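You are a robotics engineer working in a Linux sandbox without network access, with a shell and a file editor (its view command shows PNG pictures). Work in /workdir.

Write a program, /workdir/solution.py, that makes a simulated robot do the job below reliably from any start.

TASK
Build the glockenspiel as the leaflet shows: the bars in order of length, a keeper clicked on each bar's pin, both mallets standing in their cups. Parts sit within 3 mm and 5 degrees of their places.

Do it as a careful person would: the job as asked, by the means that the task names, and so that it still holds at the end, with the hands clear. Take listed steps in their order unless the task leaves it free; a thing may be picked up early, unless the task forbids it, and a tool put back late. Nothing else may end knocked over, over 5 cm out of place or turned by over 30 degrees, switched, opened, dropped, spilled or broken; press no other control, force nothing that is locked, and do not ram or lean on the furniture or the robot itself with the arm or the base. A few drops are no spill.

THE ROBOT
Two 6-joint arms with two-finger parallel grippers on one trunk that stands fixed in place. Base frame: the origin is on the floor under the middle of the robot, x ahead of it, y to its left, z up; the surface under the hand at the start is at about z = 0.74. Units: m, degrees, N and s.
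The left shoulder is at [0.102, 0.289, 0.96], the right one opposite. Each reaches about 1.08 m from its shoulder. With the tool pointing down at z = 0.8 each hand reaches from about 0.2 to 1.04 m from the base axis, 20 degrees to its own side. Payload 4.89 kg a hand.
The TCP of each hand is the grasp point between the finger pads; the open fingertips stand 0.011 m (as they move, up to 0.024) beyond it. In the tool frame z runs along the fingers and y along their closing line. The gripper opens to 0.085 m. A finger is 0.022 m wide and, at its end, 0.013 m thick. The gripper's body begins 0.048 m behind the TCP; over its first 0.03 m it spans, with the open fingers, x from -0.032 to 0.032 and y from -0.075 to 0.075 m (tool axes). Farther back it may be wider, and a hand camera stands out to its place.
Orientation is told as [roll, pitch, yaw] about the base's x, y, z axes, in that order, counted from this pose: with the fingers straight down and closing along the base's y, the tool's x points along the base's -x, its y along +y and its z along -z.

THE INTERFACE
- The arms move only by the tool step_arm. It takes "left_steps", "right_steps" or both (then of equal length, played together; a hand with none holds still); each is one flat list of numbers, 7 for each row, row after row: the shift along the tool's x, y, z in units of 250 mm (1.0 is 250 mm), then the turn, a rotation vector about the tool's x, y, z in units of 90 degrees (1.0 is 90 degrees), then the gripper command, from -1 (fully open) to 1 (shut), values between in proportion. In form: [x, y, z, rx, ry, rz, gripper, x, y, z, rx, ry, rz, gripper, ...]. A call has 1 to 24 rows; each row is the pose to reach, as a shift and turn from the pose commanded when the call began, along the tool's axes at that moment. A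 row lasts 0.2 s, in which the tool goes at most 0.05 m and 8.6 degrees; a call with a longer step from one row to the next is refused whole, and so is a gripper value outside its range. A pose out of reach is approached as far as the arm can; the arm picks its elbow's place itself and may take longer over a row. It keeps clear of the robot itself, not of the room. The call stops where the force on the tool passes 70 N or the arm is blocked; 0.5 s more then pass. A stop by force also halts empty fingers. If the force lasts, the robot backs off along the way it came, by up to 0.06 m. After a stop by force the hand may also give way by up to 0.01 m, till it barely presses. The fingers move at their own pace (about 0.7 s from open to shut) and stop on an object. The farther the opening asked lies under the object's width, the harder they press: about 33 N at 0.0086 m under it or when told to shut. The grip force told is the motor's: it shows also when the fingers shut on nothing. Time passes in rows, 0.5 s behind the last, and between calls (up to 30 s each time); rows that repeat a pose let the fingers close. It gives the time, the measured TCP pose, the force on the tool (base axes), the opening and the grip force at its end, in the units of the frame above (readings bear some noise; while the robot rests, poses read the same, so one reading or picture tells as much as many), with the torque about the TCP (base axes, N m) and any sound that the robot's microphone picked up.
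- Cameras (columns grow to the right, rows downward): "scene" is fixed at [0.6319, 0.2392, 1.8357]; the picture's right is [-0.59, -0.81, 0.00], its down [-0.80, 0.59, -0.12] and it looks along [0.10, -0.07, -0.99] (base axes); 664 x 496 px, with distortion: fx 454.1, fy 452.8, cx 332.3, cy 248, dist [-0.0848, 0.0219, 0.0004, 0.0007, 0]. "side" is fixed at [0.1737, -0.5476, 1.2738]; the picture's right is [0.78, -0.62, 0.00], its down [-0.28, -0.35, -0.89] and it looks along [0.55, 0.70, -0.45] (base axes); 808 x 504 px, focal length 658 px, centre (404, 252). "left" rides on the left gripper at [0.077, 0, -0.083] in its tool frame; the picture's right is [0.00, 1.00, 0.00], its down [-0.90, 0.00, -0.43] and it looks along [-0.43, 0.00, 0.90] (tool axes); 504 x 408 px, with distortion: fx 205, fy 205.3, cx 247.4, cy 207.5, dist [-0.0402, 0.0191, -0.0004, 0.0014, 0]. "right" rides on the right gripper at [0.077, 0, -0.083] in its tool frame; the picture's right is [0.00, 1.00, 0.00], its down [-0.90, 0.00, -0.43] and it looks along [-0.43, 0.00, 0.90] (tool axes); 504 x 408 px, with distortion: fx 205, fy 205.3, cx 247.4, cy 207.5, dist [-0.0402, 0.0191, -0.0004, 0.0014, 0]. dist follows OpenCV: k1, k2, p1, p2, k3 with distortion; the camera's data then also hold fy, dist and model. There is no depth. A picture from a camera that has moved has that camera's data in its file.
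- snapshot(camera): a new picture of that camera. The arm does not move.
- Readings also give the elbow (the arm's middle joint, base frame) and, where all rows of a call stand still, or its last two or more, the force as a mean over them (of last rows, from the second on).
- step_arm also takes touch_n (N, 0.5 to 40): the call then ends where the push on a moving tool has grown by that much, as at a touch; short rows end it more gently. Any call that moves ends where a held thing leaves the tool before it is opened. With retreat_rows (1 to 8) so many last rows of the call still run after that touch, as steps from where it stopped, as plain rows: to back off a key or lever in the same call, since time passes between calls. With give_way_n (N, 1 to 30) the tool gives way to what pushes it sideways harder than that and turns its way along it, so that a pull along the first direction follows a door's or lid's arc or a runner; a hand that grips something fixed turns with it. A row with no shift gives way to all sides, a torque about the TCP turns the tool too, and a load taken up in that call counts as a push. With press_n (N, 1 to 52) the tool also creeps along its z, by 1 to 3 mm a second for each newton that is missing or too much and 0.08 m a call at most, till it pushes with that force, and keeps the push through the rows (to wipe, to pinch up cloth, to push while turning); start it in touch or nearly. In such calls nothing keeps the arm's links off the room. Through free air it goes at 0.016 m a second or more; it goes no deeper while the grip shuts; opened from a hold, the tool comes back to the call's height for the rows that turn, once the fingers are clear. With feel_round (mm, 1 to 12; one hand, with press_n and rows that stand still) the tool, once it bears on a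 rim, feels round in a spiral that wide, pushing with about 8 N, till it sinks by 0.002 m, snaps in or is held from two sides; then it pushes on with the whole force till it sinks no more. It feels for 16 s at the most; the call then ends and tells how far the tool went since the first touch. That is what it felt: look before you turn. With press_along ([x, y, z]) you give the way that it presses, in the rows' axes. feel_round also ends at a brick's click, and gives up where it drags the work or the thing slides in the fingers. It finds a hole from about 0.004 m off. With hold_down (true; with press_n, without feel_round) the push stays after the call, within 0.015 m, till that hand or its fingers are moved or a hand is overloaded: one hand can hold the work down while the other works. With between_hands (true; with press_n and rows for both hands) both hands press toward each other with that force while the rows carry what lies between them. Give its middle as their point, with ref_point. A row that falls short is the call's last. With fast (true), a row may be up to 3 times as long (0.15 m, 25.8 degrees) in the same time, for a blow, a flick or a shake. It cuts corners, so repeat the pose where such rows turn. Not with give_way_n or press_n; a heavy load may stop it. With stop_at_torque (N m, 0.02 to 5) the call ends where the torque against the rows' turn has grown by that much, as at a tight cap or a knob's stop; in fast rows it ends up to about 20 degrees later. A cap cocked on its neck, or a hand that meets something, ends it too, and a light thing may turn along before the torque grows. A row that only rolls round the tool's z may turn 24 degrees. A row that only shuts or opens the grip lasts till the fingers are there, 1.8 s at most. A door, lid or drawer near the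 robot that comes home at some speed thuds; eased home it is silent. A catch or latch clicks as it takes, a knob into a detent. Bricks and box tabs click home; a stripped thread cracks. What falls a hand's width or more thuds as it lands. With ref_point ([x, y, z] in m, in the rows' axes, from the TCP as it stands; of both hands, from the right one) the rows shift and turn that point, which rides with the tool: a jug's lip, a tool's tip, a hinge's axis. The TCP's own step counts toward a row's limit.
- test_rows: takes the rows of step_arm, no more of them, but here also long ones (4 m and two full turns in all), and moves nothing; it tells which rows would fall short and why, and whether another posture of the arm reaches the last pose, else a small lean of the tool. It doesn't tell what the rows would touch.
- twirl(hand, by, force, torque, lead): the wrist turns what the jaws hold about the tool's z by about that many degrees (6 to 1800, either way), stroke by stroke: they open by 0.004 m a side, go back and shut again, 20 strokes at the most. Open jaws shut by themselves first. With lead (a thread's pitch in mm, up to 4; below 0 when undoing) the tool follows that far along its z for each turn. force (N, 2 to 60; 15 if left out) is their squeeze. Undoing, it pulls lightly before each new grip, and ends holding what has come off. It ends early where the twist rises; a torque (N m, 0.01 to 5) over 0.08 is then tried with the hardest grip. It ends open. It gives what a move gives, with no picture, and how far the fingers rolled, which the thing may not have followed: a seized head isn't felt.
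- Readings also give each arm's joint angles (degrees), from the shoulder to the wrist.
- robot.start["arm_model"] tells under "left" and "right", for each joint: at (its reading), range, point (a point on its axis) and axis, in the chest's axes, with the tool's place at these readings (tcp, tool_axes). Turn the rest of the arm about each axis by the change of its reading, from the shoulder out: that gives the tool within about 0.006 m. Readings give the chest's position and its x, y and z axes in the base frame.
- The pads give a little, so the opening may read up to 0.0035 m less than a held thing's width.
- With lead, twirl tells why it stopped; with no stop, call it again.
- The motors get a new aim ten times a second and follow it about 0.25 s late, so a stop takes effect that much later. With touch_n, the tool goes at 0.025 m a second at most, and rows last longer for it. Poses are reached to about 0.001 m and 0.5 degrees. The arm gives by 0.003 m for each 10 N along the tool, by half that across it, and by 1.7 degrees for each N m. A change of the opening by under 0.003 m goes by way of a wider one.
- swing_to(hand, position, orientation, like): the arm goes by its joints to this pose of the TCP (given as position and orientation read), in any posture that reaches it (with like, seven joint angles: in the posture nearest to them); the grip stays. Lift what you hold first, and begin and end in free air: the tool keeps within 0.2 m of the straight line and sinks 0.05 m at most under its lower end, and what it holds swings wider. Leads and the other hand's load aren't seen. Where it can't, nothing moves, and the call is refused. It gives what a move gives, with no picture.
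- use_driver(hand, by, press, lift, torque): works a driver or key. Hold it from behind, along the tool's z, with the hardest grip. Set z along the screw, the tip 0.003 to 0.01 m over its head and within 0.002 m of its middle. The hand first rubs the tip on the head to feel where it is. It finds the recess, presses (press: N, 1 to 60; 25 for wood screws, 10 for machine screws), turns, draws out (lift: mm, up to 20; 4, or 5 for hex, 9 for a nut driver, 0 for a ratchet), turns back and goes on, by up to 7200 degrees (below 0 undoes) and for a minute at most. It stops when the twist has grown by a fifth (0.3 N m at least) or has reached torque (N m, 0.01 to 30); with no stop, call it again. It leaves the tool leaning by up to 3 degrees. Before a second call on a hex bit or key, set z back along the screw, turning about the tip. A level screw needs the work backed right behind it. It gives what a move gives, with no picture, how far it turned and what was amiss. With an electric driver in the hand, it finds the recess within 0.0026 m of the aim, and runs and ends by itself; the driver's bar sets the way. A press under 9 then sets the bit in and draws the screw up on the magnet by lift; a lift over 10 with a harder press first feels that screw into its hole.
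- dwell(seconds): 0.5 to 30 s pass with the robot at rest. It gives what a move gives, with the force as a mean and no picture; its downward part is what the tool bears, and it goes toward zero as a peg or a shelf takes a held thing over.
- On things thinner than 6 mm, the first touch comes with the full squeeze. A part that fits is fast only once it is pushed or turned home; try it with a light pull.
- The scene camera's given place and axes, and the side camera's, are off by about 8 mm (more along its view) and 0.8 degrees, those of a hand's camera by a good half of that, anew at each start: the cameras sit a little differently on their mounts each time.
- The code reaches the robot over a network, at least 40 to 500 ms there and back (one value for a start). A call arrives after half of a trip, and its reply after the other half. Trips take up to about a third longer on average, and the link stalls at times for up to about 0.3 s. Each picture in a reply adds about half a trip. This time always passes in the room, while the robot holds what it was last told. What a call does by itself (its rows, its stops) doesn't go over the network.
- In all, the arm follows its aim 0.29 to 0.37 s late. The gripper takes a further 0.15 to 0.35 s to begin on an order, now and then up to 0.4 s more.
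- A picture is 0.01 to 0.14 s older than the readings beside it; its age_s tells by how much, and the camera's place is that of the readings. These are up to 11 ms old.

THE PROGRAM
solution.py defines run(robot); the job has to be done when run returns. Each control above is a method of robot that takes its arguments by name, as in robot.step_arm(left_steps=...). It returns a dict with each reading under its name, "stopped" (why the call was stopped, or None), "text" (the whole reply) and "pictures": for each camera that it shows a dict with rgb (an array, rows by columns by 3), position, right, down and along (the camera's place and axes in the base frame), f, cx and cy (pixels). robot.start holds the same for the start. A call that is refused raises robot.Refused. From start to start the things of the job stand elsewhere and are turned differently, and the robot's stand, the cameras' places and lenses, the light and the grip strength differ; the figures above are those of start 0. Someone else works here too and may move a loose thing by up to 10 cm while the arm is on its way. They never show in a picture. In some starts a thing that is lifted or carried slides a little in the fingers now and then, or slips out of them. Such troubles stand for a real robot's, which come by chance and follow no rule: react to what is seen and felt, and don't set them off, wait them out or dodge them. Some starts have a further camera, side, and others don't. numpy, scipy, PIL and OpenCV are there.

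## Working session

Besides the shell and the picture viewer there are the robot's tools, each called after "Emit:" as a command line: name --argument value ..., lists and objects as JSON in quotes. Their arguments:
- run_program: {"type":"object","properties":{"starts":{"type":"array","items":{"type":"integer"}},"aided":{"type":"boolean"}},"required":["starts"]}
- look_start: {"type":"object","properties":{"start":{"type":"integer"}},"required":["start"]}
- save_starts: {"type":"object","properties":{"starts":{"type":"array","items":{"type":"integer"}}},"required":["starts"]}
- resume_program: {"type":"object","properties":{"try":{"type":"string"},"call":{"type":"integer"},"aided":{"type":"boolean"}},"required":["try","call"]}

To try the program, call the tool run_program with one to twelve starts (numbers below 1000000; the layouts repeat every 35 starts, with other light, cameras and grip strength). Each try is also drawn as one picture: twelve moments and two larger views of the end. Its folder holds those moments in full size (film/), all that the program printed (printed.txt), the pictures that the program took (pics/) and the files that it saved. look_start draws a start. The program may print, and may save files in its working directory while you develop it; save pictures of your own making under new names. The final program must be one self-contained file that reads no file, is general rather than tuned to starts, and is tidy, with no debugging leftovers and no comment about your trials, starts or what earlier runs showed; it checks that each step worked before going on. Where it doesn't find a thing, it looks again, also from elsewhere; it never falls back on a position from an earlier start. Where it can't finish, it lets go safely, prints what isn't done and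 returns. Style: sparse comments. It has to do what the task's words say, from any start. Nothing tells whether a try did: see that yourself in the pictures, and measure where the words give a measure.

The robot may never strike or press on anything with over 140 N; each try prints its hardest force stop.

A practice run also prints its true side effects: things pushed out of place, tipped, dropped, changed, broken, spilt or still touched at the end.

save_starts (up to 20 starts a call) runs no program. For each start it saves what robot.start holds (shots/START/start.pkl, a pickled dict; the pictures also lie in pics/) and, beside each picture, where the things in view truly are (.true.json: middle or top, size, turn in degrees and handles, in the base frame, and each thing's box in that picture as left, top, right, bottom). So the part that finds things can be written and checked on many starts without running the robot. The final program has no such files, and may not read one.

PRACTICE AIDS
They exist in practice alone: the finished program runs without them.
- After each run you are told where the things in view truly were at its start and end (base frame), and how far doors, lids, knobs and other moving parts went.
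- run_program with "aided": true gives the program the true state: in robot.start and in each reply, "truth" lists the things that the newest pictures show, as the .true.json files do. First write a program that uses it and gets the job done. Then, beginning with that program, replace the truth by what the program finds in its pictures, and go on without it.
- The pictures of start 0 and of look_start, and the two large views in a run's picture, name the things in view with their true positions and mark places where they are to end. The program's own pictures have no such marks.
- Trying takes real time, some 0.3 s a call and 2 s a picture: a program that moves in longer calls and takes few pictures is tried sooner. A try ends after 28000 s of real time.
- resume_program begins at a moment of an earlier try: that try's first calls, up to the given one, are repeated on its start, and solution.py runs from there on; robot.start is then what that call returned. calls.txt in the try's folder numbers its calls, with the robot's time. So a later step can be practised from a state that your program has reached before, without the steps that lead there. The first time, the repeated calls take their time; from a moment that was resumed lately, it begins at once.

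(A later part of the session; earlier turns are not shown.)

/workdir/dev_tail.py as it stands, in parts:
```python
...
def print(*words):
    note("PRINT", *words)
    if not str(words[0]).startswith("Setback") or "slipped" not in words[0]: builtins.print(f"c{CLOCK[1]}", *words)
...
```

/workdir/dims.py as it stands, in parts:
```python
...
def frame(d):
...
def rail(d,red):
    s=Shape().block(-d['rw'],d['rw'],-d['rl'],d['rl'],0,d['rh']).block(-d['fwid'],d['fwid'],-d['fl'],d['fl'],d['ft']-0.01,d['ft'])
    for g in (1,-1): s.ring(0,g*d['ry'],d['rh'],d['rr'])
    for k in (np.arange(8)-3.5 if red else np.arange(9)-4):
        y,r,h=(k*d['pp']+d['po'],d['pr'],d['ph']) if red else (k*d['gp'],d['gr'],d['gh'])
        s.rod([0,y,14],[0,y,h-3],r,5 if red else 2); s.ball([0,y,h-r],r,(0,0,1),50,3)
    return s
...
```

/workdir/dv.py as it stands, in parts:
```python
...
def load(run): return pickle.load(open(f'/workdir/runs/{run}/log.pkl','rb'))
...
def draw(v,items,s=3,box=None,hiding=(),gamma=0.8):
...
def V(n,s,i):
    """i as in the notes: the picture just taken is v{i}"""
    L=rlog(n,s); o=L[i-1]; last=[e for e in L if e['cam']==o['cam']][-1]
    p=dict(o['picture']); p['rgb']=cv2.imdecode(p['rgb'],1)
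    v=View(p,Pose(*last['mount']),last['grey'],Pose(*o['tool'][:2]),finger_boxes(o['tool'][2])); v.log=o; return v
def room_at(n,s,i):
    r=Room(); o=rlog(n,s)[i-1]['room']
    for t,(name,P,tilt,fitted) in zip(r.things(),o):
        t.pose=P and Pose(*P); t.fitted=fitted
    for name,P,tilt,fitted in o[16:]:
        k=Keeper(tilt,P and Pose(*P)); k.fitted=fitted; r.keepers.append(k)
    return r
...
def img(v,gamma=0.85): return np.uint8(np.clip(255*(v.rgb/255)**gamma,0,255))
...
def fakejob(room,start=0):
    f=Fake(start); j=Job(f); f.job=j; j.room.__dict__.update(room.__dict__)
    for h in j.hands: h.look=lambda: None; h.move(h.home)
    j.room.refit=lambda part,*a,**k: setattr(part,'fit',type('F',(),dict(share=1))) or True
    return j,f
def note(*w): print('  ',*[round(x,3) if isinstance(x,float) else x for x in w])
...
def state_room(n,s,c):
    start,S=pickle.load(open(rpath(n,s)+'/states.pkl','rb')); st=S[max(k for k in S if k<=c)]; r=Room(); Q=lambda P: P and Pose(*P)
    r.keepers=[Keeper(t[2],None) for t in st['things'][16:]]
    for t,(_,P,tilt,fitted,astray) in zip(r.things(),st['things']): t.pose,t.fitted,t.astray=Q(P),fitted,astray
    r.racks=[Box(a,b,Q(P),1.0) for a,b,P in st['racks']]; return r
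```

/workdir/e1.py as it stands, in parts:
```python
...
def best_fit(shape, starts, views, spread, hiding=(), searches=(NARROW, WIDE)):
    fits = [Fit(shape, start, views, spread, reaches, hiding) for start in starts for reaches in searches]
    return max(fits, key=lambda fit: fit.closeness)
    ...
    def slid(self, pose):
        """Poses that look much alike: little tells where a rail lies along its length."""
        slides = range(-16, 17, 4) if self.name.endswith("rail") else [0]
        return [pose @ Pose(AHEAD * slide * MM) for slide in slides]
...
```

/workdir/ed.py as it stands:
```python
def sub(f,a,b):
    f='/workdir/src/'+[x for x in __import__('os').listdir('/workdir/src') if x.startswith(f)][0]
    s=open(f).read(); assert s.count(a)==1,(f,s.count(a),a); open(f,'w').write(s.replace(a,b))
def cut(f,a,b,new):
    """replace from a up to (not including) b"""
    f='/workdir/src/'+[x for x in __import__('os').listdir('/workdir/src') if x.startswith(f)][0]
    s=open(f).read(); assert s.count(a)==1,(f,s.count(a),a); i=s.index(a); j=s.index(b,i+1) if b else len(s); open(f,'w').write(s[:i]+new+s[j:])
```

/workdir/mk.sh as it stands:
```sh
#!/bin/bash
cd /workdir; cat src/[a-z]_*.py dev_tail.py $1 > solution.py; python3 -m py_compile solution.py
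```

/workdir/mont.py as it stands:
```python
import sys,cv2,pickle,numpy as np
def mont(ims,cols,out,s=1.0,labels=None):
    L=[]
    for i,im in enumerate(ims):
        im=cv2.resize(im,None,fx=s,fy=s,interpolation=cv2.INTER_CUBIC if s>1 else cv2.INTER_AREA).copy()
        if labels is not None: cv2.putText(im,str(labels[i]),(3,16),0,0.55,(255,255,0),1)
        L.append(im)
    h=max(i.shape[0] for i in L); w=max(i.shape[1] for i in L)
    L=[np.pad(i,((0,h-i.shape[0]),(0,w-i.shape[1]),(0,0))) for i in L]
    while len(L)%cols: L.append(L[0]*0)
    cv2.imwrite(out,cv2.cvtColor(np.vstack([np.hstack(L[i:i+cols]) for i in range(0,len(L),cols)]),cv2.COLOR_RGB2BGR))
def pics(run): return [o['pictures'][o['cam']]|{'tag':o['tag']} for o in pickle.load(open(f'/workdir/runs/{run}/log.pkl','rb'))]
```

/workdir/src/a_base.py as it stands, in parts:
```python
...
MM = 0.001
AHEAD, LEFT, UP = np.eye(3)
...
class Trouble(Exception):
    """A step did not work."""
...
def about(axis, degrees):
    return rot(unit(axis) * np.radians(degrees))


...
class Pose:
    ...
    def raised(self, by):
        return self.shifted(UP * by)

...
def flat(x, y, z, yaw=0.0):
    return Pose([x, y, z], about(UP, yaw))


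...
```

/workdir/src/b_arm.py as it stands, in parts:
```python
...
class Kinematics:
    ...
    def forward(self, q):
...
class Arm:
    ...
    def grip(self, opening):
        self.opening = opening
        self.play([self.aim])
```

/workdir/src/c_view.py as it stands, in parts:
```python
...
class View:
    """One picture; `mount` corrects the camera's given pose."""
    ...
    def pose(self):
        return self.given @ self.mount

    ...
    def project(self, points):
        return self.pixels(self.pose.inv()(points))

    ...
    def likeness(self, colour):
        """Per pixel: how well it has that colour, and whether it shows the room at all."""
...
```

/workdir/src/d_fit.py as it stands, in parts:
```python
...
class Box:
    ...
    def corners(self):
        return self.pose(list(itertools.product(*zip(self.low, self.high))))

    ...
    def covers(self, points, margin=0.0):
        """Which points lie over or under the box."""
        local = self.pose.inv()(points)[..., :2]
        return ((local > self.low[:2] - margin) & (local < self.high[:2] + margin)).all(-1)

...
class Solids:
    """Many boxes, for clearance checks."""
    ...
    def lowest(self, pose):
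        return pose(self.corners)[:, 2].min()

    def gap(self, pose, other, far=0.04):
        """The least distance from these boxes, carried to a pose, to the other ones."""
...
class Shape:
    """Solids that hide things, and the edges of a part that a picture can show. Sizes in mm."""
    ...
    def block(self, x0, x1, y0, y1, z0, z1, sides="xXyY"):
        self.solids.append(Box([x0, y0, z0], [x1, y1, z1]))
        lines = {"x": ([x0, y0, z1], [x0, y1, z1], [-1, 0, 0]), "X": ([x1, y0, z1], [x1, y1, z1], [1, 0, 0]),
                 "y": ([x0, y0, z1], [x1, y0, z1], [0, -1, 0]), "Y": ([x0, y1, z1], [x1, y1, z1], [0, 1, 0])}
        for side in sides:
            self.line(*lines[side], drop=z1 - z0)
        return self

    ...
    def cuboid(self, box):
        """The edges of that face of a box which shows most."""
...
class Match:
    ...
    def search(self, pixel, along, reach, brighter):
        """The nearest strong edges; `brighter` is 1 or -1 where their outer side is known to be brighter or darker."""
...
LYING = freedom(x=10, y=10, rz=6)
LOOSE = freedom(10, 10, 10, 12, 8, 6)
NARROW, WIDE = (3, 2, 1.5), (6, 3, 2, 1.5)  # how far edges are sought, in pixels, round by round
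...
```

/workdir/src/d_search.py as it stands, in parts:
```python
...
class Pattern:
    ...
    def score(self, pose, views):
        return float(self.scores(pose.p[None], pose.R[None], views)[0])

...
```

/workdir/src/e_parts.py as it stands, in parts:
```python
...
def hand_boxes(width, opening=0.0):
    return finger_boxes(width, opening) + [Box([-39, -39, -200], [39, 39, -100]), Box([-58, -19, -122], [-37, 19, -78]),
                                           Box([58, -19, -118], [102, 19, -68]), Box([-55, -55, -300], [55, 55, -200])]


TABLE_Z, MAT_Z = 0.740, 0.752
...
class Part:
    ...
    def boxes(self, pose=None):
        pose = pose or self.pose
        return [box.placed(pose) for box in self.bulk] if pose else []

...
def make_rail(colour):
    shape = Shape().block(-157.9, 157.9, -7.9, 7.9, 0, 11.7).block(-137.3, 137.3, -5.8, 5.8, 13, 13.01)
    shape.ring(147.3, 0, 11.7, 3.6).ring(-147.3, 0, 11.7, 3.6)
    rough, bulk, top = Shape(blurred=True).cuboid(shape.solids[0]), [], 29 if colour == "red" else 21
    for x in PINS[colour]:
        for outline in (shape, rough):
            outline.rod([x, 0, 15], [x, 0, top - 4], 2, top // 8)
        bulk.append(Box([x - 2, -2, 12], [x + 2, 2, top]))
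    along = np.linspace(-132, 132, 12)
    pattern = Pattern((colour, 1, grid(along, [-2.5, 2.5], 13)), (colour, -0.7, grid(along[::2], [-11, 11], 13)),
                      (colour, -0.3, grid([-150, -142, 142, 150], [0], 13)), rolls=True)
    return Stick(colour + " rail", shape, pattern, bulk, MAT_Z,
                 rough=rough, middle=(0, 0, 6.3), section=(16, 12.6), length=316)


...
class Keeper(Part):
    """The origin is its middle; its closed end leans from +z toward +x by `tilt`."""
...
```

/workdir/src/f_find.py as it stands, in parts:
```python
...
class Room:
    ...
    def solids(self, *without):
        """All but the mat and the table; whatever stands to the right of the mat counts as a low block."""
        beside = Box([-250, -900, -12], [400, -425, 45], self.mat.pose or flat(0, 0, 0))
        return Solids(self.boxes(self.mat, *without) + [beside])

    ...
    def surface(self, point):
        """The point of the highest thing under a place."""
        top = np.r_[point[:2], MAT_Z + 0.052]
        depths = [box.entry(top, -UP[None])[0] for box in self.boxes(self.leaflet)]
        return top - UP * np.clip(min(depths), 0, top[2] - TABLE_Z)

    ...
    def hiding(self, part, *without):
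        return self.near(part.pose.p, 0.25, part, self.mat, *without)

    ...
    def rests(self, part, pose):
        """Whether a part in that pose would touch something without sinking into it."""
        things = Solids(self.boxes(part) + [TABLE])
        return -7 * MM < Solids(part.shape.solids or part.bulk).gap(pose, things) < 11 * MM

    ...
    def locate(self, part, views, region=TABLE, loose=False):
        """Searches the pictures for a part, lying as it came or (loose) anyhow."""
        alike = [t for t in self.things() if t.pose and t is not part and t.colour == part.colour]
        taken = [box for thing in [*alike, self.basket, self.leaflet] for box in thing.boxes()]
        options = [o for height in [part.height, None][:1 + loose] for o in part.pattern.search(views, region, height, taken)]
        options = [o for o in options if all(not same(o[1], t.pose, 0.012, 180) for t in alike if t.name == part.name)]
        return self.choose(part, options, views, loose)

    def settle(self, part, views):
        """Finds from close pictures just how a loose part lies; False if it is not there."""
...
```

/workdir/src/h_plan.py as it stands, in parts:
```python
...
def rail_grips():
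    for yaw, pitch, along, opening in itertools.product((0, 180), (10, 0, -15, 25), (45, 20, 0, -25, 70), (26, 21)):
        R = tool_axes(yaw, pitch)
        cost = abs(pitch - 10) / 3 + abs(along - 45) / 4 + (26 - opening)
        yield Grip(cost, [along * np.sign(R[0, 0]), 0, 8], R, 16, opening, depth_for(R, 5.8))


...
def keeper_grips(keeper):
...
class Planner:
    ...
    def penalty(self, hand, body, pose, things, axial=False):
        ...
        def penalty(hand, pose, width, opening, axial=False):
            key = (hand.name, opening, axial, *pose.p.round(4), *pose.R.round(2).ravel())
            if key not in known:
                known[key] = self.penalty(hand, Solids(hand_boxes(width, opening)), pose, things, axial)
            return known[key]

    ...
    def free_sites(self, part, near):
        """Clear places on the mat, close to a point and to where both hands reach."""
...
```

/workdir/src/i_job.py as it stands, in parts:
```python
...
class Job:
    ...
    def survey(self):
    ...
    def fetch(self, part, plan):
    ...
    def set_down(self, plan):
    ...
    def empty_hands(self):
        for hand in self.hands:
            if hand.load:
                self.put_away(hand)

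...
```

```bash
cd /workdir && for s in 9 6; do echo == $s; grep -v "frame\|held\|steady\|calib" runs/024_start$s/notes.txt | cut -c1-150 | sed -n '2,50p' | grep -v "Not done"; done
```

```text
== 9
c35 t74 v16 state tip
c35 t74 v16 PRINT Setback no tip plan
c35 t74 v16 state find
c41 t100 v19 found red rail 0 <[777.2 272.5 752. ] [-89.9   0.    0. ]> 0.8334 
c41 t100 v19 state tip
c45 t116 v20 pre red rail 0.8435 <[-0.2  0.2  0. ] [-0.  0.  0.]>
c48 t122 v20 PRINT Setback the fingers met something at the red rail
c48 t122 v20 state find
c56 t145 v23 found red rail 0 <[772.4 276.1 749.7] [90.1  0.1 22.2]> 0.5723 
c56 t145 v23 state stand_mallet
c56 t145 v23 plan mallet right 4.667 <[57.7  0.  12.7] [ 0. 45.  0.]v>
c59 t166 v24 pre mallet 0.8571 <[-0.6  0.1  0. ] [-0.1  0.   0. ]>
c62 t170 v24 took 0.0118 <[-1.4  0.  -1. ] [ 0.  -0.1  0. ]>
c68 t183 v25 lowered 0.001656 [-0.4 -0.1  0.5]
c71 t188 v25 state stand_mallet
c71 t188 v25 plan mallet right 0.6667 <[57.7  0.  12.7] [ 0. 45.  0.]v>
c73 t193 v26 pre mallet 0.8889 <[-0.7 -0.2  0. ] [0.1 0.  0. ]>
c76 t198 v26 took 0.0115 <[-0.1  0.  -0.4] [0.  0.1 0. ]>
c83 t212 v27 lowered 0.001681 [-0.7 -0.1  2.9]
c86 t217 v27 state inspect
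c93 t228 v30 mallet 0 0.7272 2.574 [-2.95  2.8   1.3 ]
c93 t228 v30 mallet 1 0.7176 2.873 [-1.15 -4.86  1.24]
c93 t228 v30 state stand_mallet
c95 t236 v31 pre mallet 0.902 <[-0.   0.1 -0.2] [-0.1  0.   1.4]>
c98 t243 v31 PRINT Setback the fingers met something at the mallet
c98 t243 v31 state stand_mallet
c100 t248 v32 pre mallet 0.8739 <[-0.  -0.2 -2.2] [-0.   0.   0.3]>
c103 t254 v32 took 0.0121 <[-0.2  0.  -0.7] [0.  0.2 0. ]>
c106 t259 v32 state inspect
c112 t268 v35 mallet 1 0.7171 0.0353 [-0.24 -0.07  1.34]
c112 t268 v35 state stand_mallet
c116 t276 v37 mallet 0 0.712 2.958 [-3.15  3.49  1.93]
c119 t286 v38 pre mallet 0.9404 <[-0.  -0.1  0.9] [-0.   0.  -0.5]>
c122 t292 v38 took 0.012 <[-0.5  0.  -0.3] [0.  0.1 0. ]>
c125 t296 v38 state inspect
c132 t308 v41 mallet 0 0.711 0.1752 [ 0.69 -0.39  1.35]
c132 t308 v41 mallet 1 0.7033 0.05133 [-0.13 -0.18  1.48]
== 6
c35 t86 v16 state tip
c35 t86 v16 PRINT Setback no tip plan
c35 t86 v16 state find
c41 t113 v19 found red rail 0 <[829. 274. 752.] [89.9  0.   0. ]> 0.7705 
c41 t113 v19 state tip
c41 t113 v19 PRINT Setback no tip plan
c41 t113 v19 state find
c47 t128 v22 found red rail 0 <[829.7 273.7 749.9] [-90.2   0.    0. ]> 0.8202 
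c47 t128 v22 state stand_mallet
c47 t128 v22 plan mallet right 7.031 <[55.7  0.  13.7] [ 0. 38.  0.]v>
c50 t149 v23 pre mallet 0.8462 <[-0.8  0.1  0. ] [-0.1  0.   0. ]>
c53 t154 v23 took 0.0113 <[-0.6  0.  -0.4] [0. 0. 0.]>
c58 t166 v24 lowered 0.0178 [ 0.2 -0.2 -0.1]
c59 t169 v24 lowered again 0.001697 [2.8 1.  1.8]
c62 t176 v24 state stand_mallet
c62 t176 v24 plan mallet right 1.773 <[57.7  0.  12.7] [ 0. 45.  0.]v>
c64 t182 v25 pre mallet 0.8571 <[-0.6  0.3  0. ] [0. 0. 0.]>
c67 t188 v25 took 0.0117 <[ 0.5  0.  -0.5] [0.  0.1 0. ]>
c74 t204 v26 lowered 0.001841 [-0.3 -1.   2.1]
c77 t209 v26 state inspect
c84 t224 v29 mallet 0 0.6996 0.1026 [ 0.01 -0.35  1.49]
c84 t224 v29 mallet 1 0.7357 3.003 [ 0.7  -5.29  1.56]
c84 t224 v29 state stand_mallet
c86 t231 v30 pre mallet 0.8495 <[-0.   0.6 -0.9] [-0.  -0.  -0.1]>
c89 t238 v30 took 0.0117 <[0.8 0.  0.4] [ 0. -0.  0.]>
c92 t245 v30 state inspect
c98 t255 v33 mallet 0 0.6994 0.1493 [-0.09 -0.19  1.5 ]
c98 t255 v33 mallet 1 0.7412 0.1266 [-0.16  0.12  1.55]
```

```bash
cd /workdir && cat > t9.py <<'E'
from dv import *
for n,s,js,p in ((24,9,(21,22,23),[.778,.273,.755]),(24,6,(20,21,22),[.83,.275,.755]),(22,2,(18,19,20),[.76,.205,.755]),(22,0,(32,33,34),[.758,.33,.755])):
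    r=state_room(n,s,41 if n==24 else 38 if s==2 else 62); vs=[V(n,s,j) for j in js]; rail=r.rails[0]; rail.pose=None
    reg=Box([-210]*3,[210]*3,Pose(p))
    r.locate(rail,vs,reg,False); print(s,'level',rail.pose,round(rail.value,2))
    for sh in (rail.shape,rail.rough):
        f=best_fit(sh,rail.slid(rail.pose),vs,LYING,r.hiding(rail)); print('    ',f.pose,round(f.share,2),round(f.closeness,2))
    rail.pose=None; r.locate(rail,vs,reg,True); print('  loose',rail.pose,round(rail.value,2))
    r.settle(rail,vs); print('  settle',rail.pose,round(rail.fit.share,2),round(rail.fit.closeness,2))
    if s==9: mont([draw(v,[(rail.rough,rail.pose)],2) for v in vs[:2]],2,'my/a.png',1)
E
python3 t9.py
```

```text
9 level <[777.3 272.5 752. ] [90.1  0.   0. ]> 1.87
     <[777.3 272.5 752. ] [90.1  0.   0. ]> 0.91 0.67
     <[777.3 272.6 752. ] [90.1  0.   0. ]> 0.84 0.66
  loose <[777.4 272.7 752.2] [90.1  0.1 -0.2]> 1.81
  settle <[777.3 272.4 752. ] [90.1  0.   0. ]> 0.85 0.68
6 level <[829.1 273.4 752. ] [-90.   0.   0.]> 1.83
     <[829.1 273.4 752. ] [-90.   0.   0.]> 0.88 0.69
     <[829.2 273.5 752. ] [-90.   0.   0.]> 0.81 0.66
  loose <[829.2 273.7 752.3] [89.9  0.1  0.1]> 1.76
  settle <[829.  273.7 752. ] [89.9  0.   0. ]> 0.82 0.67
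2 level <[759.7 202.8 752. ] [-89.8   0.    0. ]> 1.79
     <[759.7 202.8 752. ] [-89.8   0.    0. ]> 0.82 0.58
     <[759.7 202.5 752. ] [-89.8   0.    0. ]> 0.79 0.62
  loose <[759.8 201.2 752.7] [-89.8   0.8   0.5]> 1.8
  settle <[759.9 202.8 752. ] [-89.8   0.    0. ]> 0.82 0.66
0 level <[757.4 329.7 752. ] [-93.7   0.    0. ]> 1.56
     <[757.4 329.7 752. ] [-93.8   0.    0. ]> 0.67 0.47
     <[757.7 329.7 752. ] [-93.8   0.    0. ]> 0.69 0.51
  loose <[758.1 329.7 750.6] [86.2 -0.3 -0.9]> 1.67
  settle <[757.9 329.7 752. ] [86.2  0.   0. ]> 0.77 0.56
```

```bash
cd /workdir && cat > t9.py <<'E'
from dv import *
for n,s,js,p in ((24,9,(21,22,23),[.778,.273,.758]),(24,6,(20,21,22),[.83,.275,.758])):
    r=state_room(n,s,41); vs=[V(n,s,j) for j in js]; rail=r.rails[0]
    reg=Box([-210]*3,[210]*3,Pose(p))
    for k in range(7):
        rail.pose=None; r.locate(rail,vs,reg,True); a=(rail.pose,round(rail.value,2))
        r.settle(rail,vs); print(*a,'  settle',rail.pose,round(rail.fit.share,2),round(rail.fit.closeness,2))
E
python3 t9.py
```

```text
<[777.5 272.6 752.2] [-89.9  -0.1   0.8]> 1.83   settle <[777.3 272.4 752. ] [-89.9   0.    0. ]> 0.86 0.69
<[777.5 272.6 752.2] [-89.9  -0.1   0.9]> 1.82   settle <[777.3 272.4 752. ] [-89.9   0.    0. ]> 0.86 0.69
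<[777.5 272.6 752.2] [-89.9  -0.    0.8]> 1.82   settle <[777.3 272.4 752. ] [-89.9   0.    0. ]> 0.86 0.69
<[777.4 272.7 752.2] [-89.9  -0.1   0.2]> 1.81   settle <[777.3 272.4 752. ] [-89.9   0.    0. ]> 0.86 0.68
<[777.5 272.6 752.2] [-89.9  -0.    0.8]> 1.81   settle <[777.3 272.4 752. ] [-89.9   0.    0. ]> 0.86 0.69
<[777.5 272.5 752.2] [-89.9  -0.    0.8]> 1.82   settle <[777.3 272.4 752. ] [-89.9   0.    0. ]> 0.86 0.69
<[777.5 272.7 752.2] [90.1  0.1 -0.5]> 1.81   settle <[777.3 272.4 752. ] [90.1  0.   0. ]> 0.86 0.68
<[824.3 271.  750.4] [89.9  0.2 22.1]> 1.55   settle <[824.8 275.8 748.1] [90.  -0.8 20.9]> 0.65 0.55
<[824.1 272.  750.7] [90.1 -0.8 22.9]> 1.62   settle <[824.2 271.9 750.9] [90.1 -1.4 22.1]> 0.68 0.55
<[830.  273.5 749.7] [90.1 -1.  -2.2]> 1.71   settle <[829.7 273.6 749.8] [90.1  0.   0. ]> 0.82 0.68
<[824.1 272.7 751. ] [-90.    0.1 -22.9]> 1.64   settle <[824.6 272.4 749. ] [-90.2  -1.2 -21.1]> 0.63 0.54
<[830.1 273.4 749.6] [89.8  1.1 -2.8]> 1.76   settle <[829.7 273.6 749.9] [89.8  0.   0. ]> 0.81 0.67
<[838.6 276.6 757.3] [-90.    0.3  53.6]> 1.53   settle <[839.  272.2 752.9] [-90.    0.3  52.2]> 0.56 0.48
<[829.1 273.6 752.3] [-90.1  -0.1  -0.6]> 1.76   settle <[829.  273.7 752. ] [-90.1   0.    0. ]> 0.82 0.67
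```

```bash
cd /workdir && cat > t9.py <<'E'
from dv import *
for n,s,js,p in ((24,6,(20,21,22),[.83,.275,.758]),):
    r=state_room(n,s,41); vs=[V(n,s,j) for j in js]; rail=r.rails[0]; print(r.basket.pose)
    reg=Box([-210]*3,[210]*3,Pose(p)); taken=[b for t in (r.basket,r.leaflet,r.bars[0]) for b in t.boxes()]
    for k in range(5):
        O=rail.pattern.search(vs,reg,rail.height,taken); print([(round(o[0],2),o[1]) for o in O[:3]])
        f=best_fit(rail.rough,rail.slid(O[0][1]),vs,LOOSE,searches=[NARROW]); print('    ',f.pose,f.share,rail.pattern.score(f.pose,vs),r.rests(rail,f.pose))
    mont([img(v) for v in vs]+[np.uint8(255*v.likeness('red')[...,[0,0,0]]) for v in vs],3,'my/a.png',0.7)
E
python3 t9.py
```

```text
<[840.3 642.5 740. ] [0. 0. 0.]>
[(np.float64(0.97), <[828.2 273.1 752. ] [-90.   0.   0.]>), (np.float64(0.97), <[828.  273.2 752. ] [90.  0.  0.]>), (np.float64(0.79), <[829.5 248.5 752. ] [89.5  0.   0. ]>)]
     <[825.5 273.5 752.5] [-90.1   0.   -9.6]> 0.542651786399664 0.9668427161452761 True
[(np.float64(0.97), <[828.  273.5 752. ] [89.9  0.   0. ]>), (np.float64(0.97), <[828.1 273.2 752. ] [-89.9   0.    0. ]>)]
     <[825.5 273.5 752.5] [89.9  0.   9.6]> 0.536300536308923 0.9673219877458545 True
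[(np.float64(0.97), <[828.2 273.5 752. ] [90.  0.  0.]>), (np.float64(0.97), <[828.3 273.5 752. ] [-90.   0.   0.]>), (np.float64(0.79), <[829.3 297.5 752. ] [90.6  0.   0. ]>)]
     <[825.5 273.4 752.5] [89.9 -0.   9.6]> 0.5333516902121194 0.9674390456865212 True
[(np.float64(0.97), <[828.2 273.3 752. ] [89.9  0.   0. ]>), (np.float64(0.97), <[828.3 273.2 752. ] [-90.   0.   0.]>), (np.float64(0.79), <[829.4 249.1 752. ] [-90.4   0.    0. ]>)]
     <[825.5 273.4 752.5] [89.9 -0.   9.6]> 0.5383347776832969 0.9671036774628211 True
[(np.float64(0.97), <[828.3 273.2 752. ] [90.  0.  0.]>), (np.float64(0.97), <[828.5 273.1 752. ] [-89.8   0.    0. ]>)]
     <[825.6 273.5 752.4] [89.9  0.   9.5]> 0.5396487271306218 0.9672517393655203 True
```

View /workdir/my/a.png

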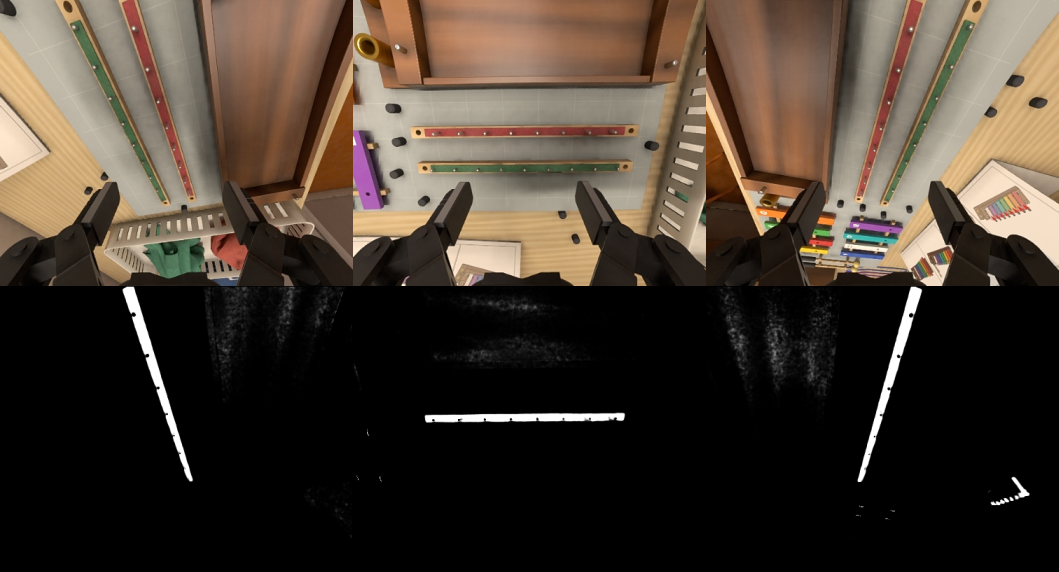

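```bash
cd /workdir && cat > e1.py <<'E'
from ed import *
sub('e','''    rough, bulk, top = Shape(blurred=True).cuboid(shape.solids[0]), [], 29 if colour == "red" else 21
''','''    rough = Shape(blurred=True).cuboid(shape.solids[0]).block(-137.3, 137.3, -5.8, 5.8, 13, 13.01)
    bulk, top = [], 29 if colour == "red" else 21
''')
E
python3 e1.py; cat > t10.py <<'E'
from dv import *
import multiprocessing as mp
C=((24,9,41,0,(21,22,23),[.778,.273,.758]),(24,6,41,0,(20,21,22),[.83,.275,.758]),(22,2,38,0,(18,19,20),[.76,.205,.755]),(22,0,62,0,(32,33,34),[.758,.33,.755]),(22,2,89,1,(28,29,30),[.795,.203,.755]),(22,2,95,1,(31,32,33),[.795,.278,.755]),(22,7,38,0,(18,19,20),[.82,.245,.755]))
def job(c):
    n,s,call,i,js,p=c; r=state_room(n,s,call); vs=[V(n,s,j) for j in js]; rail=r.rails[i]; out=[]
    for k in range(6):
        rail.pose=None; r.locate(rail,vs,Box([-210]*3,[210]*3,Pose(p)),True); a=round(rail.pose.tilt)
        r.settle(rail,vs); out.append((a,round(rail.pose.tilt),round(float(rail.pose.p[2])/MM),round(rail.fit.share,2)))
    return s,rail.pose,out
with mp.Pool(2) as P:
    for o in P.map(job,C): print(*o)
E
python3 t10.py
```

```text
9 <[777.3 272.4 752. ] [-89.9   0.    0. ]> [(1, 0, 752, 0.9), (1, 0, 752, 0.9), (0, 0, 752, 0.9), (1, 0, 752, 0.9), (1, 0, 752, 0.9), (1, 0, 752, 0.9)]
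6 <[828.9 273.6 752. ] [-90.1   0.    0. ]> [(1, 0, 752, 0.86), (1, 0, 752, 0.85), (1, 0, 752, 0.86), (6, 0, 752, 0.86), (1, 0, 752, 0.86), (1, 0, 752, 0.86)]
2 <[759.8 202.8 752. ] [-89.8   0.    0. ]> [(1, 0, 752, 0.8), (1, 0, 752, 0.79), (1, 0, 752, 0.8), (1, 0, 752, 0.79), (2, 0, 752, 0.79), (1, 0, 752, 0.8)]
0 <[757.9 329.7 752. ] [-93.8   0.    0. ]> [(1, 0, 752, 0.79), (1, 0, 752, 0.79), (1, 0, 752, 0.79), (1, 0, 752, 0.79), (1, 0, 752, 0.79), (1, 0, 752, 0.79)]
2 <[795.2 202.6 752. ] [90.5  0.   0. ]> [(2, 0, 752, 0.76), (2, 0, 752, 0.76), (2, 0, 752, 0.76), (2, 0, 752, 0.76), (2, 0, 752, 0.76), (2, 0, 752, 0.76)]
2 <[794.7 278.4 752. ] [90.2  0.   0. ]> [(1, 0, 752, 0.8), (3, 0, 752, 0.79), (1, 0, 752, 0.8), (3, 0, 752, 0.79), (2, 0, 752, 0.78), (1, 0, 752, 0.79)]
7 <[820.7 244.6 752. ] [-89.8   0.    0. ]> [(0, 0, 752, 0.77), (0, 0, 752, 0.76), (0, 0, 752, 0.76), (0, 0, 752, 0.77), (0, 0, 752, 0.77), (0, 0, 752, 0.77)]
```

```bash
cd /workdir && cat > x2.py <<'E'
def work(self):
    room, planner = self.room, self.planner
    self.survey()
    def attempt(f, *a):
        note("state", f.__name__)
        try: f(*a)
        except Trouble as t: print("Setback", t); self.empty_hands()
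    def tip(part):
        def ways(part, grip):
            for roll in (72, -72, 65, -65):
                pose = Pose(R=about(AHEAD, roll)) @ Pose(-part.middle)
                tool = pose.raised(-Solids(part.bulk).lowest(pose)) @ grip.tool
                yield 72 - abs(roll), [tool.raised(max(0.0, 2 * MM - Solids(hand_boxes(grip.width + 0.012)).lowest(tool)))]
        plan = planner.plan(part, list(rail_grips()), planner.free_sites(part, part.pose.p), ways, 0.012)
        if not plan: raise Trouble("no tip plan")
        note("tip", plan.way[0])
        self.fetch(part, plan); self.set_down(plan)
    for i, rail in enumerate(room.rails):
        attempt(tip, rail)
        for _ in range(3):
            if not rail.fitted: attempt(self.mount_rail, i)
Job.work = work
Job.open_steps = lambda self: []
E
./mk.sh x2.py; cat > t8b.py <<'E'
from dv import *
import multiprocessing as mp
r=room_at(22,8,70); j,f=fakejob(r,8); r=j.room; r.keepers[:]=[k for k in r.keepers if k.fitted]
F=r.frame.pose; M=r.mat.pose
def job(a):
    x,y,tilt,yaw=a; k=Keeper(tilt,None); top=r.surface(np.array([x,y,0]))
    z=MAT_Z if r.mat.boxes()[0].covers(np.array([x,y,0])) else TABLE_Z
    k.pose=flat(x,y,z+k.height,yaw)
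    if Solids(k.boxes()).gap(Pose(UP*MM),Solids(r.boxes()))<0: return '#'
    G=sorted(keeper_grips(k),key=lambda g:g.cost); th=r.solids()
    for g in G:
        body=Solids(hand_boxes(g.width,g.opening))
        if any(j.planner.penalty(h,body,k.pose@g.tool,th,g.axial)<99 for h in j.hands[::-1]): return 'a' if g.axial else '.' if g.cost<10 else 'o'
    return 'X'
with mp.Pool(2) as P:
  for name,pts in (('back of frame',[[F([x,y,0])[:2] for x in np.arange(0.074,0.1,0.005)] for y in (0.15,0.115,0.05,-0.05,-0.12)]),
    ('front of frame',[[F([-x,y,0])[:2] for x in np.arange(0.074,0.1,0.005)] for y in (0.115,-0.05)]),
    ('gap',[[M([x,y,0])[:2] for y in np.arange(0.374,0.40,0.005)] for x in (-0.08,0.03,0.12)])):
    print(name)
    for row in pts: print('  ',*[''.join(P.map(job,[(*p,tilt,yaw) for p in row])) for tilt,yaw in ((0,0),(90,0),(90,45),(90,90))],flush=True)
E
timeout 550 python3 t8b.py
```

```text
back of frame
   Xo.... Xoo... #o.... Xoo...
   XXaa.. XXaa.. #Xaaao XXaa..
   XX.... XX.... #Xooo. XX....
   ...... ...... #oo... ......
   ...... ...... #o.... ......
front of frame
   XXa.#. XXa.#. #Xaa#o XXa.#.
   X...#. X...#. #oo.#o X...#.
gap
   .#...o .#.... o#ooo# .#....
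   .#...o .#.... .#ooo# .#...#
   .#...o .#.... .#ooo# .#...#
```

Emit:
run_program --starts '[9,6]' --aided true

```text
start 9: the program ran to its end; ended at 200 s after 84 calls; force stops 0; side effects: none; picture: runs/025_start9/film.png
truly, at the start (base frame, m): glockenspiel frame middle [0.653, 0.269, 0.772], turned -90.0 degrees; red felt rail middle [0.778, 0.273, 0.767], turned -90.0 degrees; green felt rail middle [0.831, 0.274, 0.762], turned -90.0 degrees; red note bar middle [0.659, -0.081, 0.764], turned -90.0 degrees; orange note bar middle [0.658, 0.033, 0.764], turned -90.0 degrees; yellow note bar middle [0.659, -0.138, 0.764], turned -90.0 degrees; green note bar middle [0.658, -0.024, 0.764], turned -90.0 degrees; teal note bar middle [0.836, -0.023, 0.764], turned -90.0 degrees; blue note bar middle [0.837, -0.137, 0.764], turned -90.0 degrees; purple note bar middle [0.836, 0.034, 0.764], turned -90.0 degrees; white note bar middle [0.837, -0.08, 0.764], turned -90.0 degrees; mallet middle [0.74, -0.199, 0.767], turned -90.0 degrees; mallet middle [0.74, -0.249, 0.767], turned -90.0 degrees; bar keeper middle [0.964, 0.368, 0.746], turned 10.0 degrees; bar keeper middle [0.875, 0.464, 0.758], turned -42.0 degrees; bar keeper middle [0.941, 0.198, 0.746], turned -99.0 degrees
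truly, at the end (base frame, m): glockenspiel frame middle [0.653, 0.269, 0.772], turned -90.0 degrees; red felt rail middle [0.692, 0.289, 0.797], turned 87.0 degrees; green felt rail middle [0.613, 0.288, 0.792], turned -87.0 degrees; red note bar middle [0.659, -0.081, 0.764], turned -90.0 degrees; orange note bar middle [0.658, 0.033, 0.764], turned -90.0 degrees; yellow note bar middle [0.659, -0.138, 0.764], turned -90.0 degrees; green note bar middle [0.659, -0.024, 0.764], turned -90.0 degrees; teal note bar middle [0.837, -0.023, 0.764], turned -90.0 degrees; blue note bar middle [0.837, -0.137, 0.764], turned -90.0 degrees; purple note bar middle [0.836, 0.034, 0.764], turned -90.0 degrees; white note bar middle [0.837, -0.08, 0.764], turned -90.0 degrees; mallet middle [0.74, -0.199, 0.767], turned -90.0 degrees; mallet middle [0.74, -0.249, 0.767], turned -90.0 degrees; bar keeper middle [0.964, 0.368, 0.746], turned 10.0 degrees; bar keeper middle [0.875, 0.464, 0.758], turned -42.0 degrees; bar keeper middle [0.941, 0.198, 0.746], turned -99.0 degrees
c44 Setback the left hand was stopped on its way
c68 Setback no tip plan
c84 The glockenspiel is built.

start 6: the program ran to its end; ended at 235 s after 85 calls; force stops 0; side effects: none; picture: runs/025_start6/film.png
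truly, at the start (base frame, m): glockenspiel frame middle [0.705, 0.271, 0.772], turned -90.0 degrees; red felt rail middle [0.83, 0.275, 0.767], turned -90.0 degrees; green felt rail middle [0.883, 0.275, 0.762], turned -90.0 degrees; red note bar middle [0.71, -0.079, 0.764], turned -90.0 degrees; orange note bar middle [0.71, 0.035, 0.764], turned -90.0 degrees; yellow note bar middle [0.71, -0.136, 0.764], turned -90.0 degrees; green note bar middle [0.71, -0.022, 0.764], turned -90.0 degrees; teal note bar middle [0.888, -0.022, 0.764], turned -90.0 degrees; blue note bar middle [0.888, -0.136, 0.764], turned -90.0 degrees; purple note bar middle [0.888, 0.035, 0.764], turned -90.0 degrees; white note bar middle [0.888, -0.079, 0.764], turned -90.0 degrees; mallet middle [0.791, -0.197, 0.767], turned -90.0 degrees; mallet middle [0.791, -0.247, 0.767], turned -90.0 degrees; bar keeper middle [0.942, 0.111, 0.758], turned -169.0 degrees; bar keeper middle [0.853, 0.461, 0.758], turned 175.0 degrees; bar keeper middle [0.98, 0.381, 0.746], turned -143.0 degrees
truly, at the end (base frame, m): glockenspiel frame middle [0.705, 0.271, 0.772], turned -90.0 degrees; red felt rail middle [0.745, 0.29, 0.797], turned -93.0 degrees; green felt rail middle [0.665, 0.289, 0.792], turned -87.0 degrees; red note bar middle [0.71, -0.079, 0.764], turned -90.0 degrees; orange note bar middle [0.71, 0.035, 0.764], turned -90.0 degrees; yellow note bar middle [0.71, -0.136, 0.764], turned -90.0 degrees; green note bar middle [0.71, -0.022, 0.764], turned -90.0 degrees; teal note bar middle [0.888, -0.022, 0.764], turned -90.0 degrees; blue note bar middle [0.888, -0.136, 0.764], turned -90.0 degrees; purple note bar middle [0.888, 0.035, 0.764], turned -90.0 degrees; white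 note bar middle [0.888, -0.079, 0.764], turned -90.0 degrees; mallet middle [0.791, -0.197, 0.767], turned -90.0 degrees; mallet middle [0.791, -0.247, 0.767], turned -90.0 degrees; bar keeper middle [0.942, 0.111, 0.758], turned -169.0 degrees; bar keeper middle [0.853, 0.461, 0.758], turned 175.0 degrees; bar keeper middle [0.98, 0.381, 0.746], turned -143.0 degrees
c44 Setback the left hand was stopped on its way
c70 Setback no tip plan
c85 The glockenspiel is built.
```

```bash
cd /workdir && for s in 9 6; do echo == $s; grep -v "frame\|held\|steady\|calib" runs/025_start$s/notes.txt | cut -c1-250 | sed -n '2,22p' | grep -v "Not done"; done
```

```text
== 9
c35 t75 v16 state tip
c35 t75 v16 tip <[842.8 314.3 811.7] [-80.8   4.2  65.3]v>
c38 t100 v17 pre red rail 0.8571 <[ 0.4 -0.3  0. ] [0. 0. 0.]>
c41 t105 v17 took 0.0159 <[-0.3  0.  -0.6] [0.  0.1 0. ]>
c44 STOP stopped in row 23 (left hand): the arm was blocked (forearm on something outside); the com
c44 t119 v17 PRINT Setback the left hand was stopped on its way
c46 t125 v17 set down [0.17 0.06 0.34] [ 0.2 -0.9  2.5]
c48 t128 v17 state mount_rail
c54 t139 v20 found red rail 0 <[773.1 272.9 752. ] [-89.6   0.    0. ]> 0.8839 
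c54 t139 v20 plan red rail left 0 <[-41.4   0.   28.3] [ 0. 10.  0.]v>
c56 t146 v21 pre red rail 0.8865 <[ 0.2 -0.2  0. ] [-0.  0.  0.]>
c59 t151 v21 took 0.0159 <[0.5 0.  0. ] [0.  0.1 0. ]>
c64 t158 v22 lowered 9.38e-05 [0.7 0.  1.4]
c68 t166 v23 confirm red rail 0.9262 202 [0.4  0.79 0.22] [-0.84 -0.06  0.12]
c68 t166 v23 state tip
c68 t166 v23 PRINT Setback no tip plan
c68 t166 v23 state mount_rail
c68 t166 v23 plan green rail left 0 <[-41.4   0.   28.3] [ 0. 10.  0.]v>
c70 t174 v24 pre green rail 0.8445 <[-0.1 -0.4  0. ] [-0.  0.  0.]>
c73 t180 v24 took 0.016 <[ 0.3  0.  -0.2] [ 0. -0.  0.]>
c79 t189 v25 lowered 0.0009225 [-0.8  0.4  1.9]
== 6
c35 t84 v16 state tip
c35 t84 v16 tip <[895.3 314.8 811.7] [-80.9   4.2  65.3]v>
c38 t110 v17 pre red rail 0.9085 <[0.1 0.  0. ] [-0.  0.  0.]>
c41 t116 v17 took 0.0159 <[ 0.1  0.  -1. ] [0.  0.2 0. ]>
c44 STOP stopped in row 23 (left hand): the arm was blocked (forearm on something outside); the com
c44 t131 v17 PRINT Setback the left hand was stopped on its way
c47 t145 v17 set down [-0.69 -0.64  2.86] [-0.1 -0.5  0.8]
c49 t148 v17 state mount_rail
c55 t161 v20 found red rail 0 <[824.  270.7 752. ] [-90.1   0.    0. ]> 0.8489 
c55 t161 v20 plan red rail left 0 <[-41.4   0.   28.3] [ 0. 10.  0.]v>
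c58 t173 v21 pre red rail 0.8867 <[-0.1 -0.3  0. ] [0. 0. 0.]>
c61 t179 v21 took 0.0161 <[-0.3  0.  -0.1] [ 0.  -0.2  0. ]>
c66 t188 v22 lowered 0.0006181 [0.6 0.  0.8]
c70 t197 v23 confirm red rail 0.9216 202 [0.72 0.66 0.19] [-1.01  0.07 -0.01]
c70 t197 v23 state tip
c70 t197 v23 PRINT Setback no tip plan
c70 t197 v23 state mount_rail
c70 t197 v23 plan green rail left 0 <[-41.4   0.   28.3] [ 0. 10.  0.]v>
c72 t205 v24 pre green rail 0.8677 <[ 0.1 -0.1  0. ] [-0.1  0.   0. ]>
c75 t212 v24 took 0.0161 <[-0.7  0.  -0.1] [0. 0. 0.]>
c80 t222 v25 lowered 0.001152 [-1.  -0.1 -0.7]
```

```bash
cd /workdir && cat > solution.py <<'E'
def run(robot):
    s = robot.start
    print({k: s[k] for k in s if k.startswith("left_")})
    for c in ("scene", "side"):
        try: robot.snapshot(camera=c)
        except Exception as e: print(e)
E
```

```text
(no output)
```

Emit:
resume_program --try "runs/025_start9" --call 44 --aided true

```text
start 9: the program ran to its end; ended at 119 s after 2 calls; force stops 0; side effects: gl pin rail is still touched; picture: runs/026_start9/film.png
truly, at the start (base frame, m): glockenspiel frame middle [0.653, 0.269, 0.772], turned -90.0 degrees; red felt rail middle [0.778, 0.273, 0.767], turned -90.0 degrees; green felt rail middle [0.831, 0.274, 0.762], turned -90.0 degrees; red note bar middle [0.659, -0.081, 0.764], turned -90.0 degrees; orange note bar middle [0.658, 0.033, 0.764], turned -90.0 degrees; yellow note bar middle [0.659, -0.138, 0.764], turned -90.0 degrees; green note bar middle [0.658, -0.024, 0.764], turned -90.0 degrees; teal note bar middle [0.836, -0.023, 0.764], turned -90.0 degrees; blue note bar middle [0.837, -0.137, 0.764], turned -90.0 degrees; purple note bar middle [0.836, 0.034, 0.764],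 turned -90.0 degrees; white note bar middle [0.837, -0.08, 0.764], turned -90.0 degrees; mallet middle [0.74, -0.199, 0.767], turned -90.0 degrees; mallet middle [0.74, -0.249, 0.767], turned -90.0 degrees; bar keeper middle [0.964, 0.368, 0.746], turned 10.0 degrees; bar keeper middle [0.875, 0.464, 0.758], turned -42.0 degrees; bar keeper middle [0.941, 0.198, 0.746], turned -99.0 degrees
truly, at the end (base frame, m): glockenspiel frame middle [0.653, 0.269, 0.772], turned -90.0 degrees; red felt rail middle [0.853, 0.275, 0.842], turned 91.0 degrees; green felt rail middle [0.831, 0.274, 0.762], turned -90.0 degrees; red note bar middle [0.659, -0.081, 0.764], turned -90.0 degrees; orange note bar middle [0.658, 0.033, 0.764], turned -90.0 degrees; yellow note bar middle [0.659, -0.138, 0.764], turned -90.0 degrees; green note bar middle [0.659, -0.024, 0.764], turned -90.0 degrees; teal note bar middle [0.837, -0.023, 0.764], turned -90.0 degrees; blue note bar middle [0.837, -0.137, 0.764], turned -90.0 degrees; purple note bar middle [0.836, 0.034, 0.764], turned -90.0 degrees; white note bar middle [0.837, -0.08, 0.764], turned -90.0 degrees; mallet middle [0.74, -0.199, 0.767], turned -90.0 degrees; mallet middle [0.74, -0.249, 0.767], turned -90.0 degrees; bar keeper middle [0.964, 0.368, 0.746], turned 10.0 degrees; bar keeper middle [0.875, 0.464, 0.758], turned -42.0 degrees; bar keeper middle [0.941, 0.198, 0.746], turned -99.0 degrees
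{'left_position': [0.8395, 0.3153, 0.8474], 'left_orientation': [65.2, 3.5, -80.3], 'left_force': [-0.3, -0.2, -0.5], 'left_wrist_torque': [0.02, 0.01, 0.02], 'left_gripper_width': 0.0161, 'left_finger_force': 21.1, 'left_joint angles': [1.4, 54.4, 0.0, 98.4, 217.5, 101.5, -88.4], 'left_elbow': [0.4067, 0.4033, 1.2069]}
```

```bash
cd /workdir && ls runs/026_start9/pics; cat > t9.py <<'E'
from dv import *
import json
r=state_room(25,9,35); j,f=fakejob(r,9); h=j.hands[1]
T,P,A=h.kin.forward(np.array([1.4,54.4,98.4,217.5,101.5,-88.4])); print(T,'\n',np.c_[P,A].round(3),r.leaflet.pose); print(h.kin.limits.T)
ims=[]
for fn in sorted(glob.glob('runs/026_start9/pics/*.png')):
    if 'scene' not in fn and 'side' not in fn: continue
    d=json.load(open(fn[:-4]+'.json')); d['rgb']=cv2.imread(fn)[...,::-1]; v=View(d); im=img(v).copy()
    for p in v.project(P): cv2.circle(im,tuple(map(int,p)),3,(255,0,0),-1)
    for p in v.project(np.vstack([b.corners() for b in r.leaflet.boxes()])): cv2.circle(im,tuple(map(int,p)),2,(0,0,255),-1)
    ims.append(im[:496,:664] if 'scene' in fn else im[:496,:664])
mont(ims[-2:],2,'my/a.png',1)
E
python3 t9.py
```

```text
060_scene.json
060_scene.png
061_side.json
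061_side.png
<[839.7 314.7 847.8] [-80.3   3.4  65.2]> 
 [[ 0.06   0.42   0.96   0.     0.    -1.   ]
 [ 0.057  0.282  0.96   0.025  1.     0.   ]
 [ 0.405  0.404  1.207  0.025  1.     0.   ]
 [ 0.585  0.4    0.859 -0.025 -1.     0.   ]
 [ 0.581  0.273  0.859  0.427 -0.011  0.904]
 [ 0.713  0.29   0.907 -0.891 -0.177  0.419]] <[1013.   169.1  740. ] [2.9 0.  0. ]>
[[-170.  -95.    2.  -66. -170. -175.]
 [ 170.  112.  164.  273.  170.  175.]]
```

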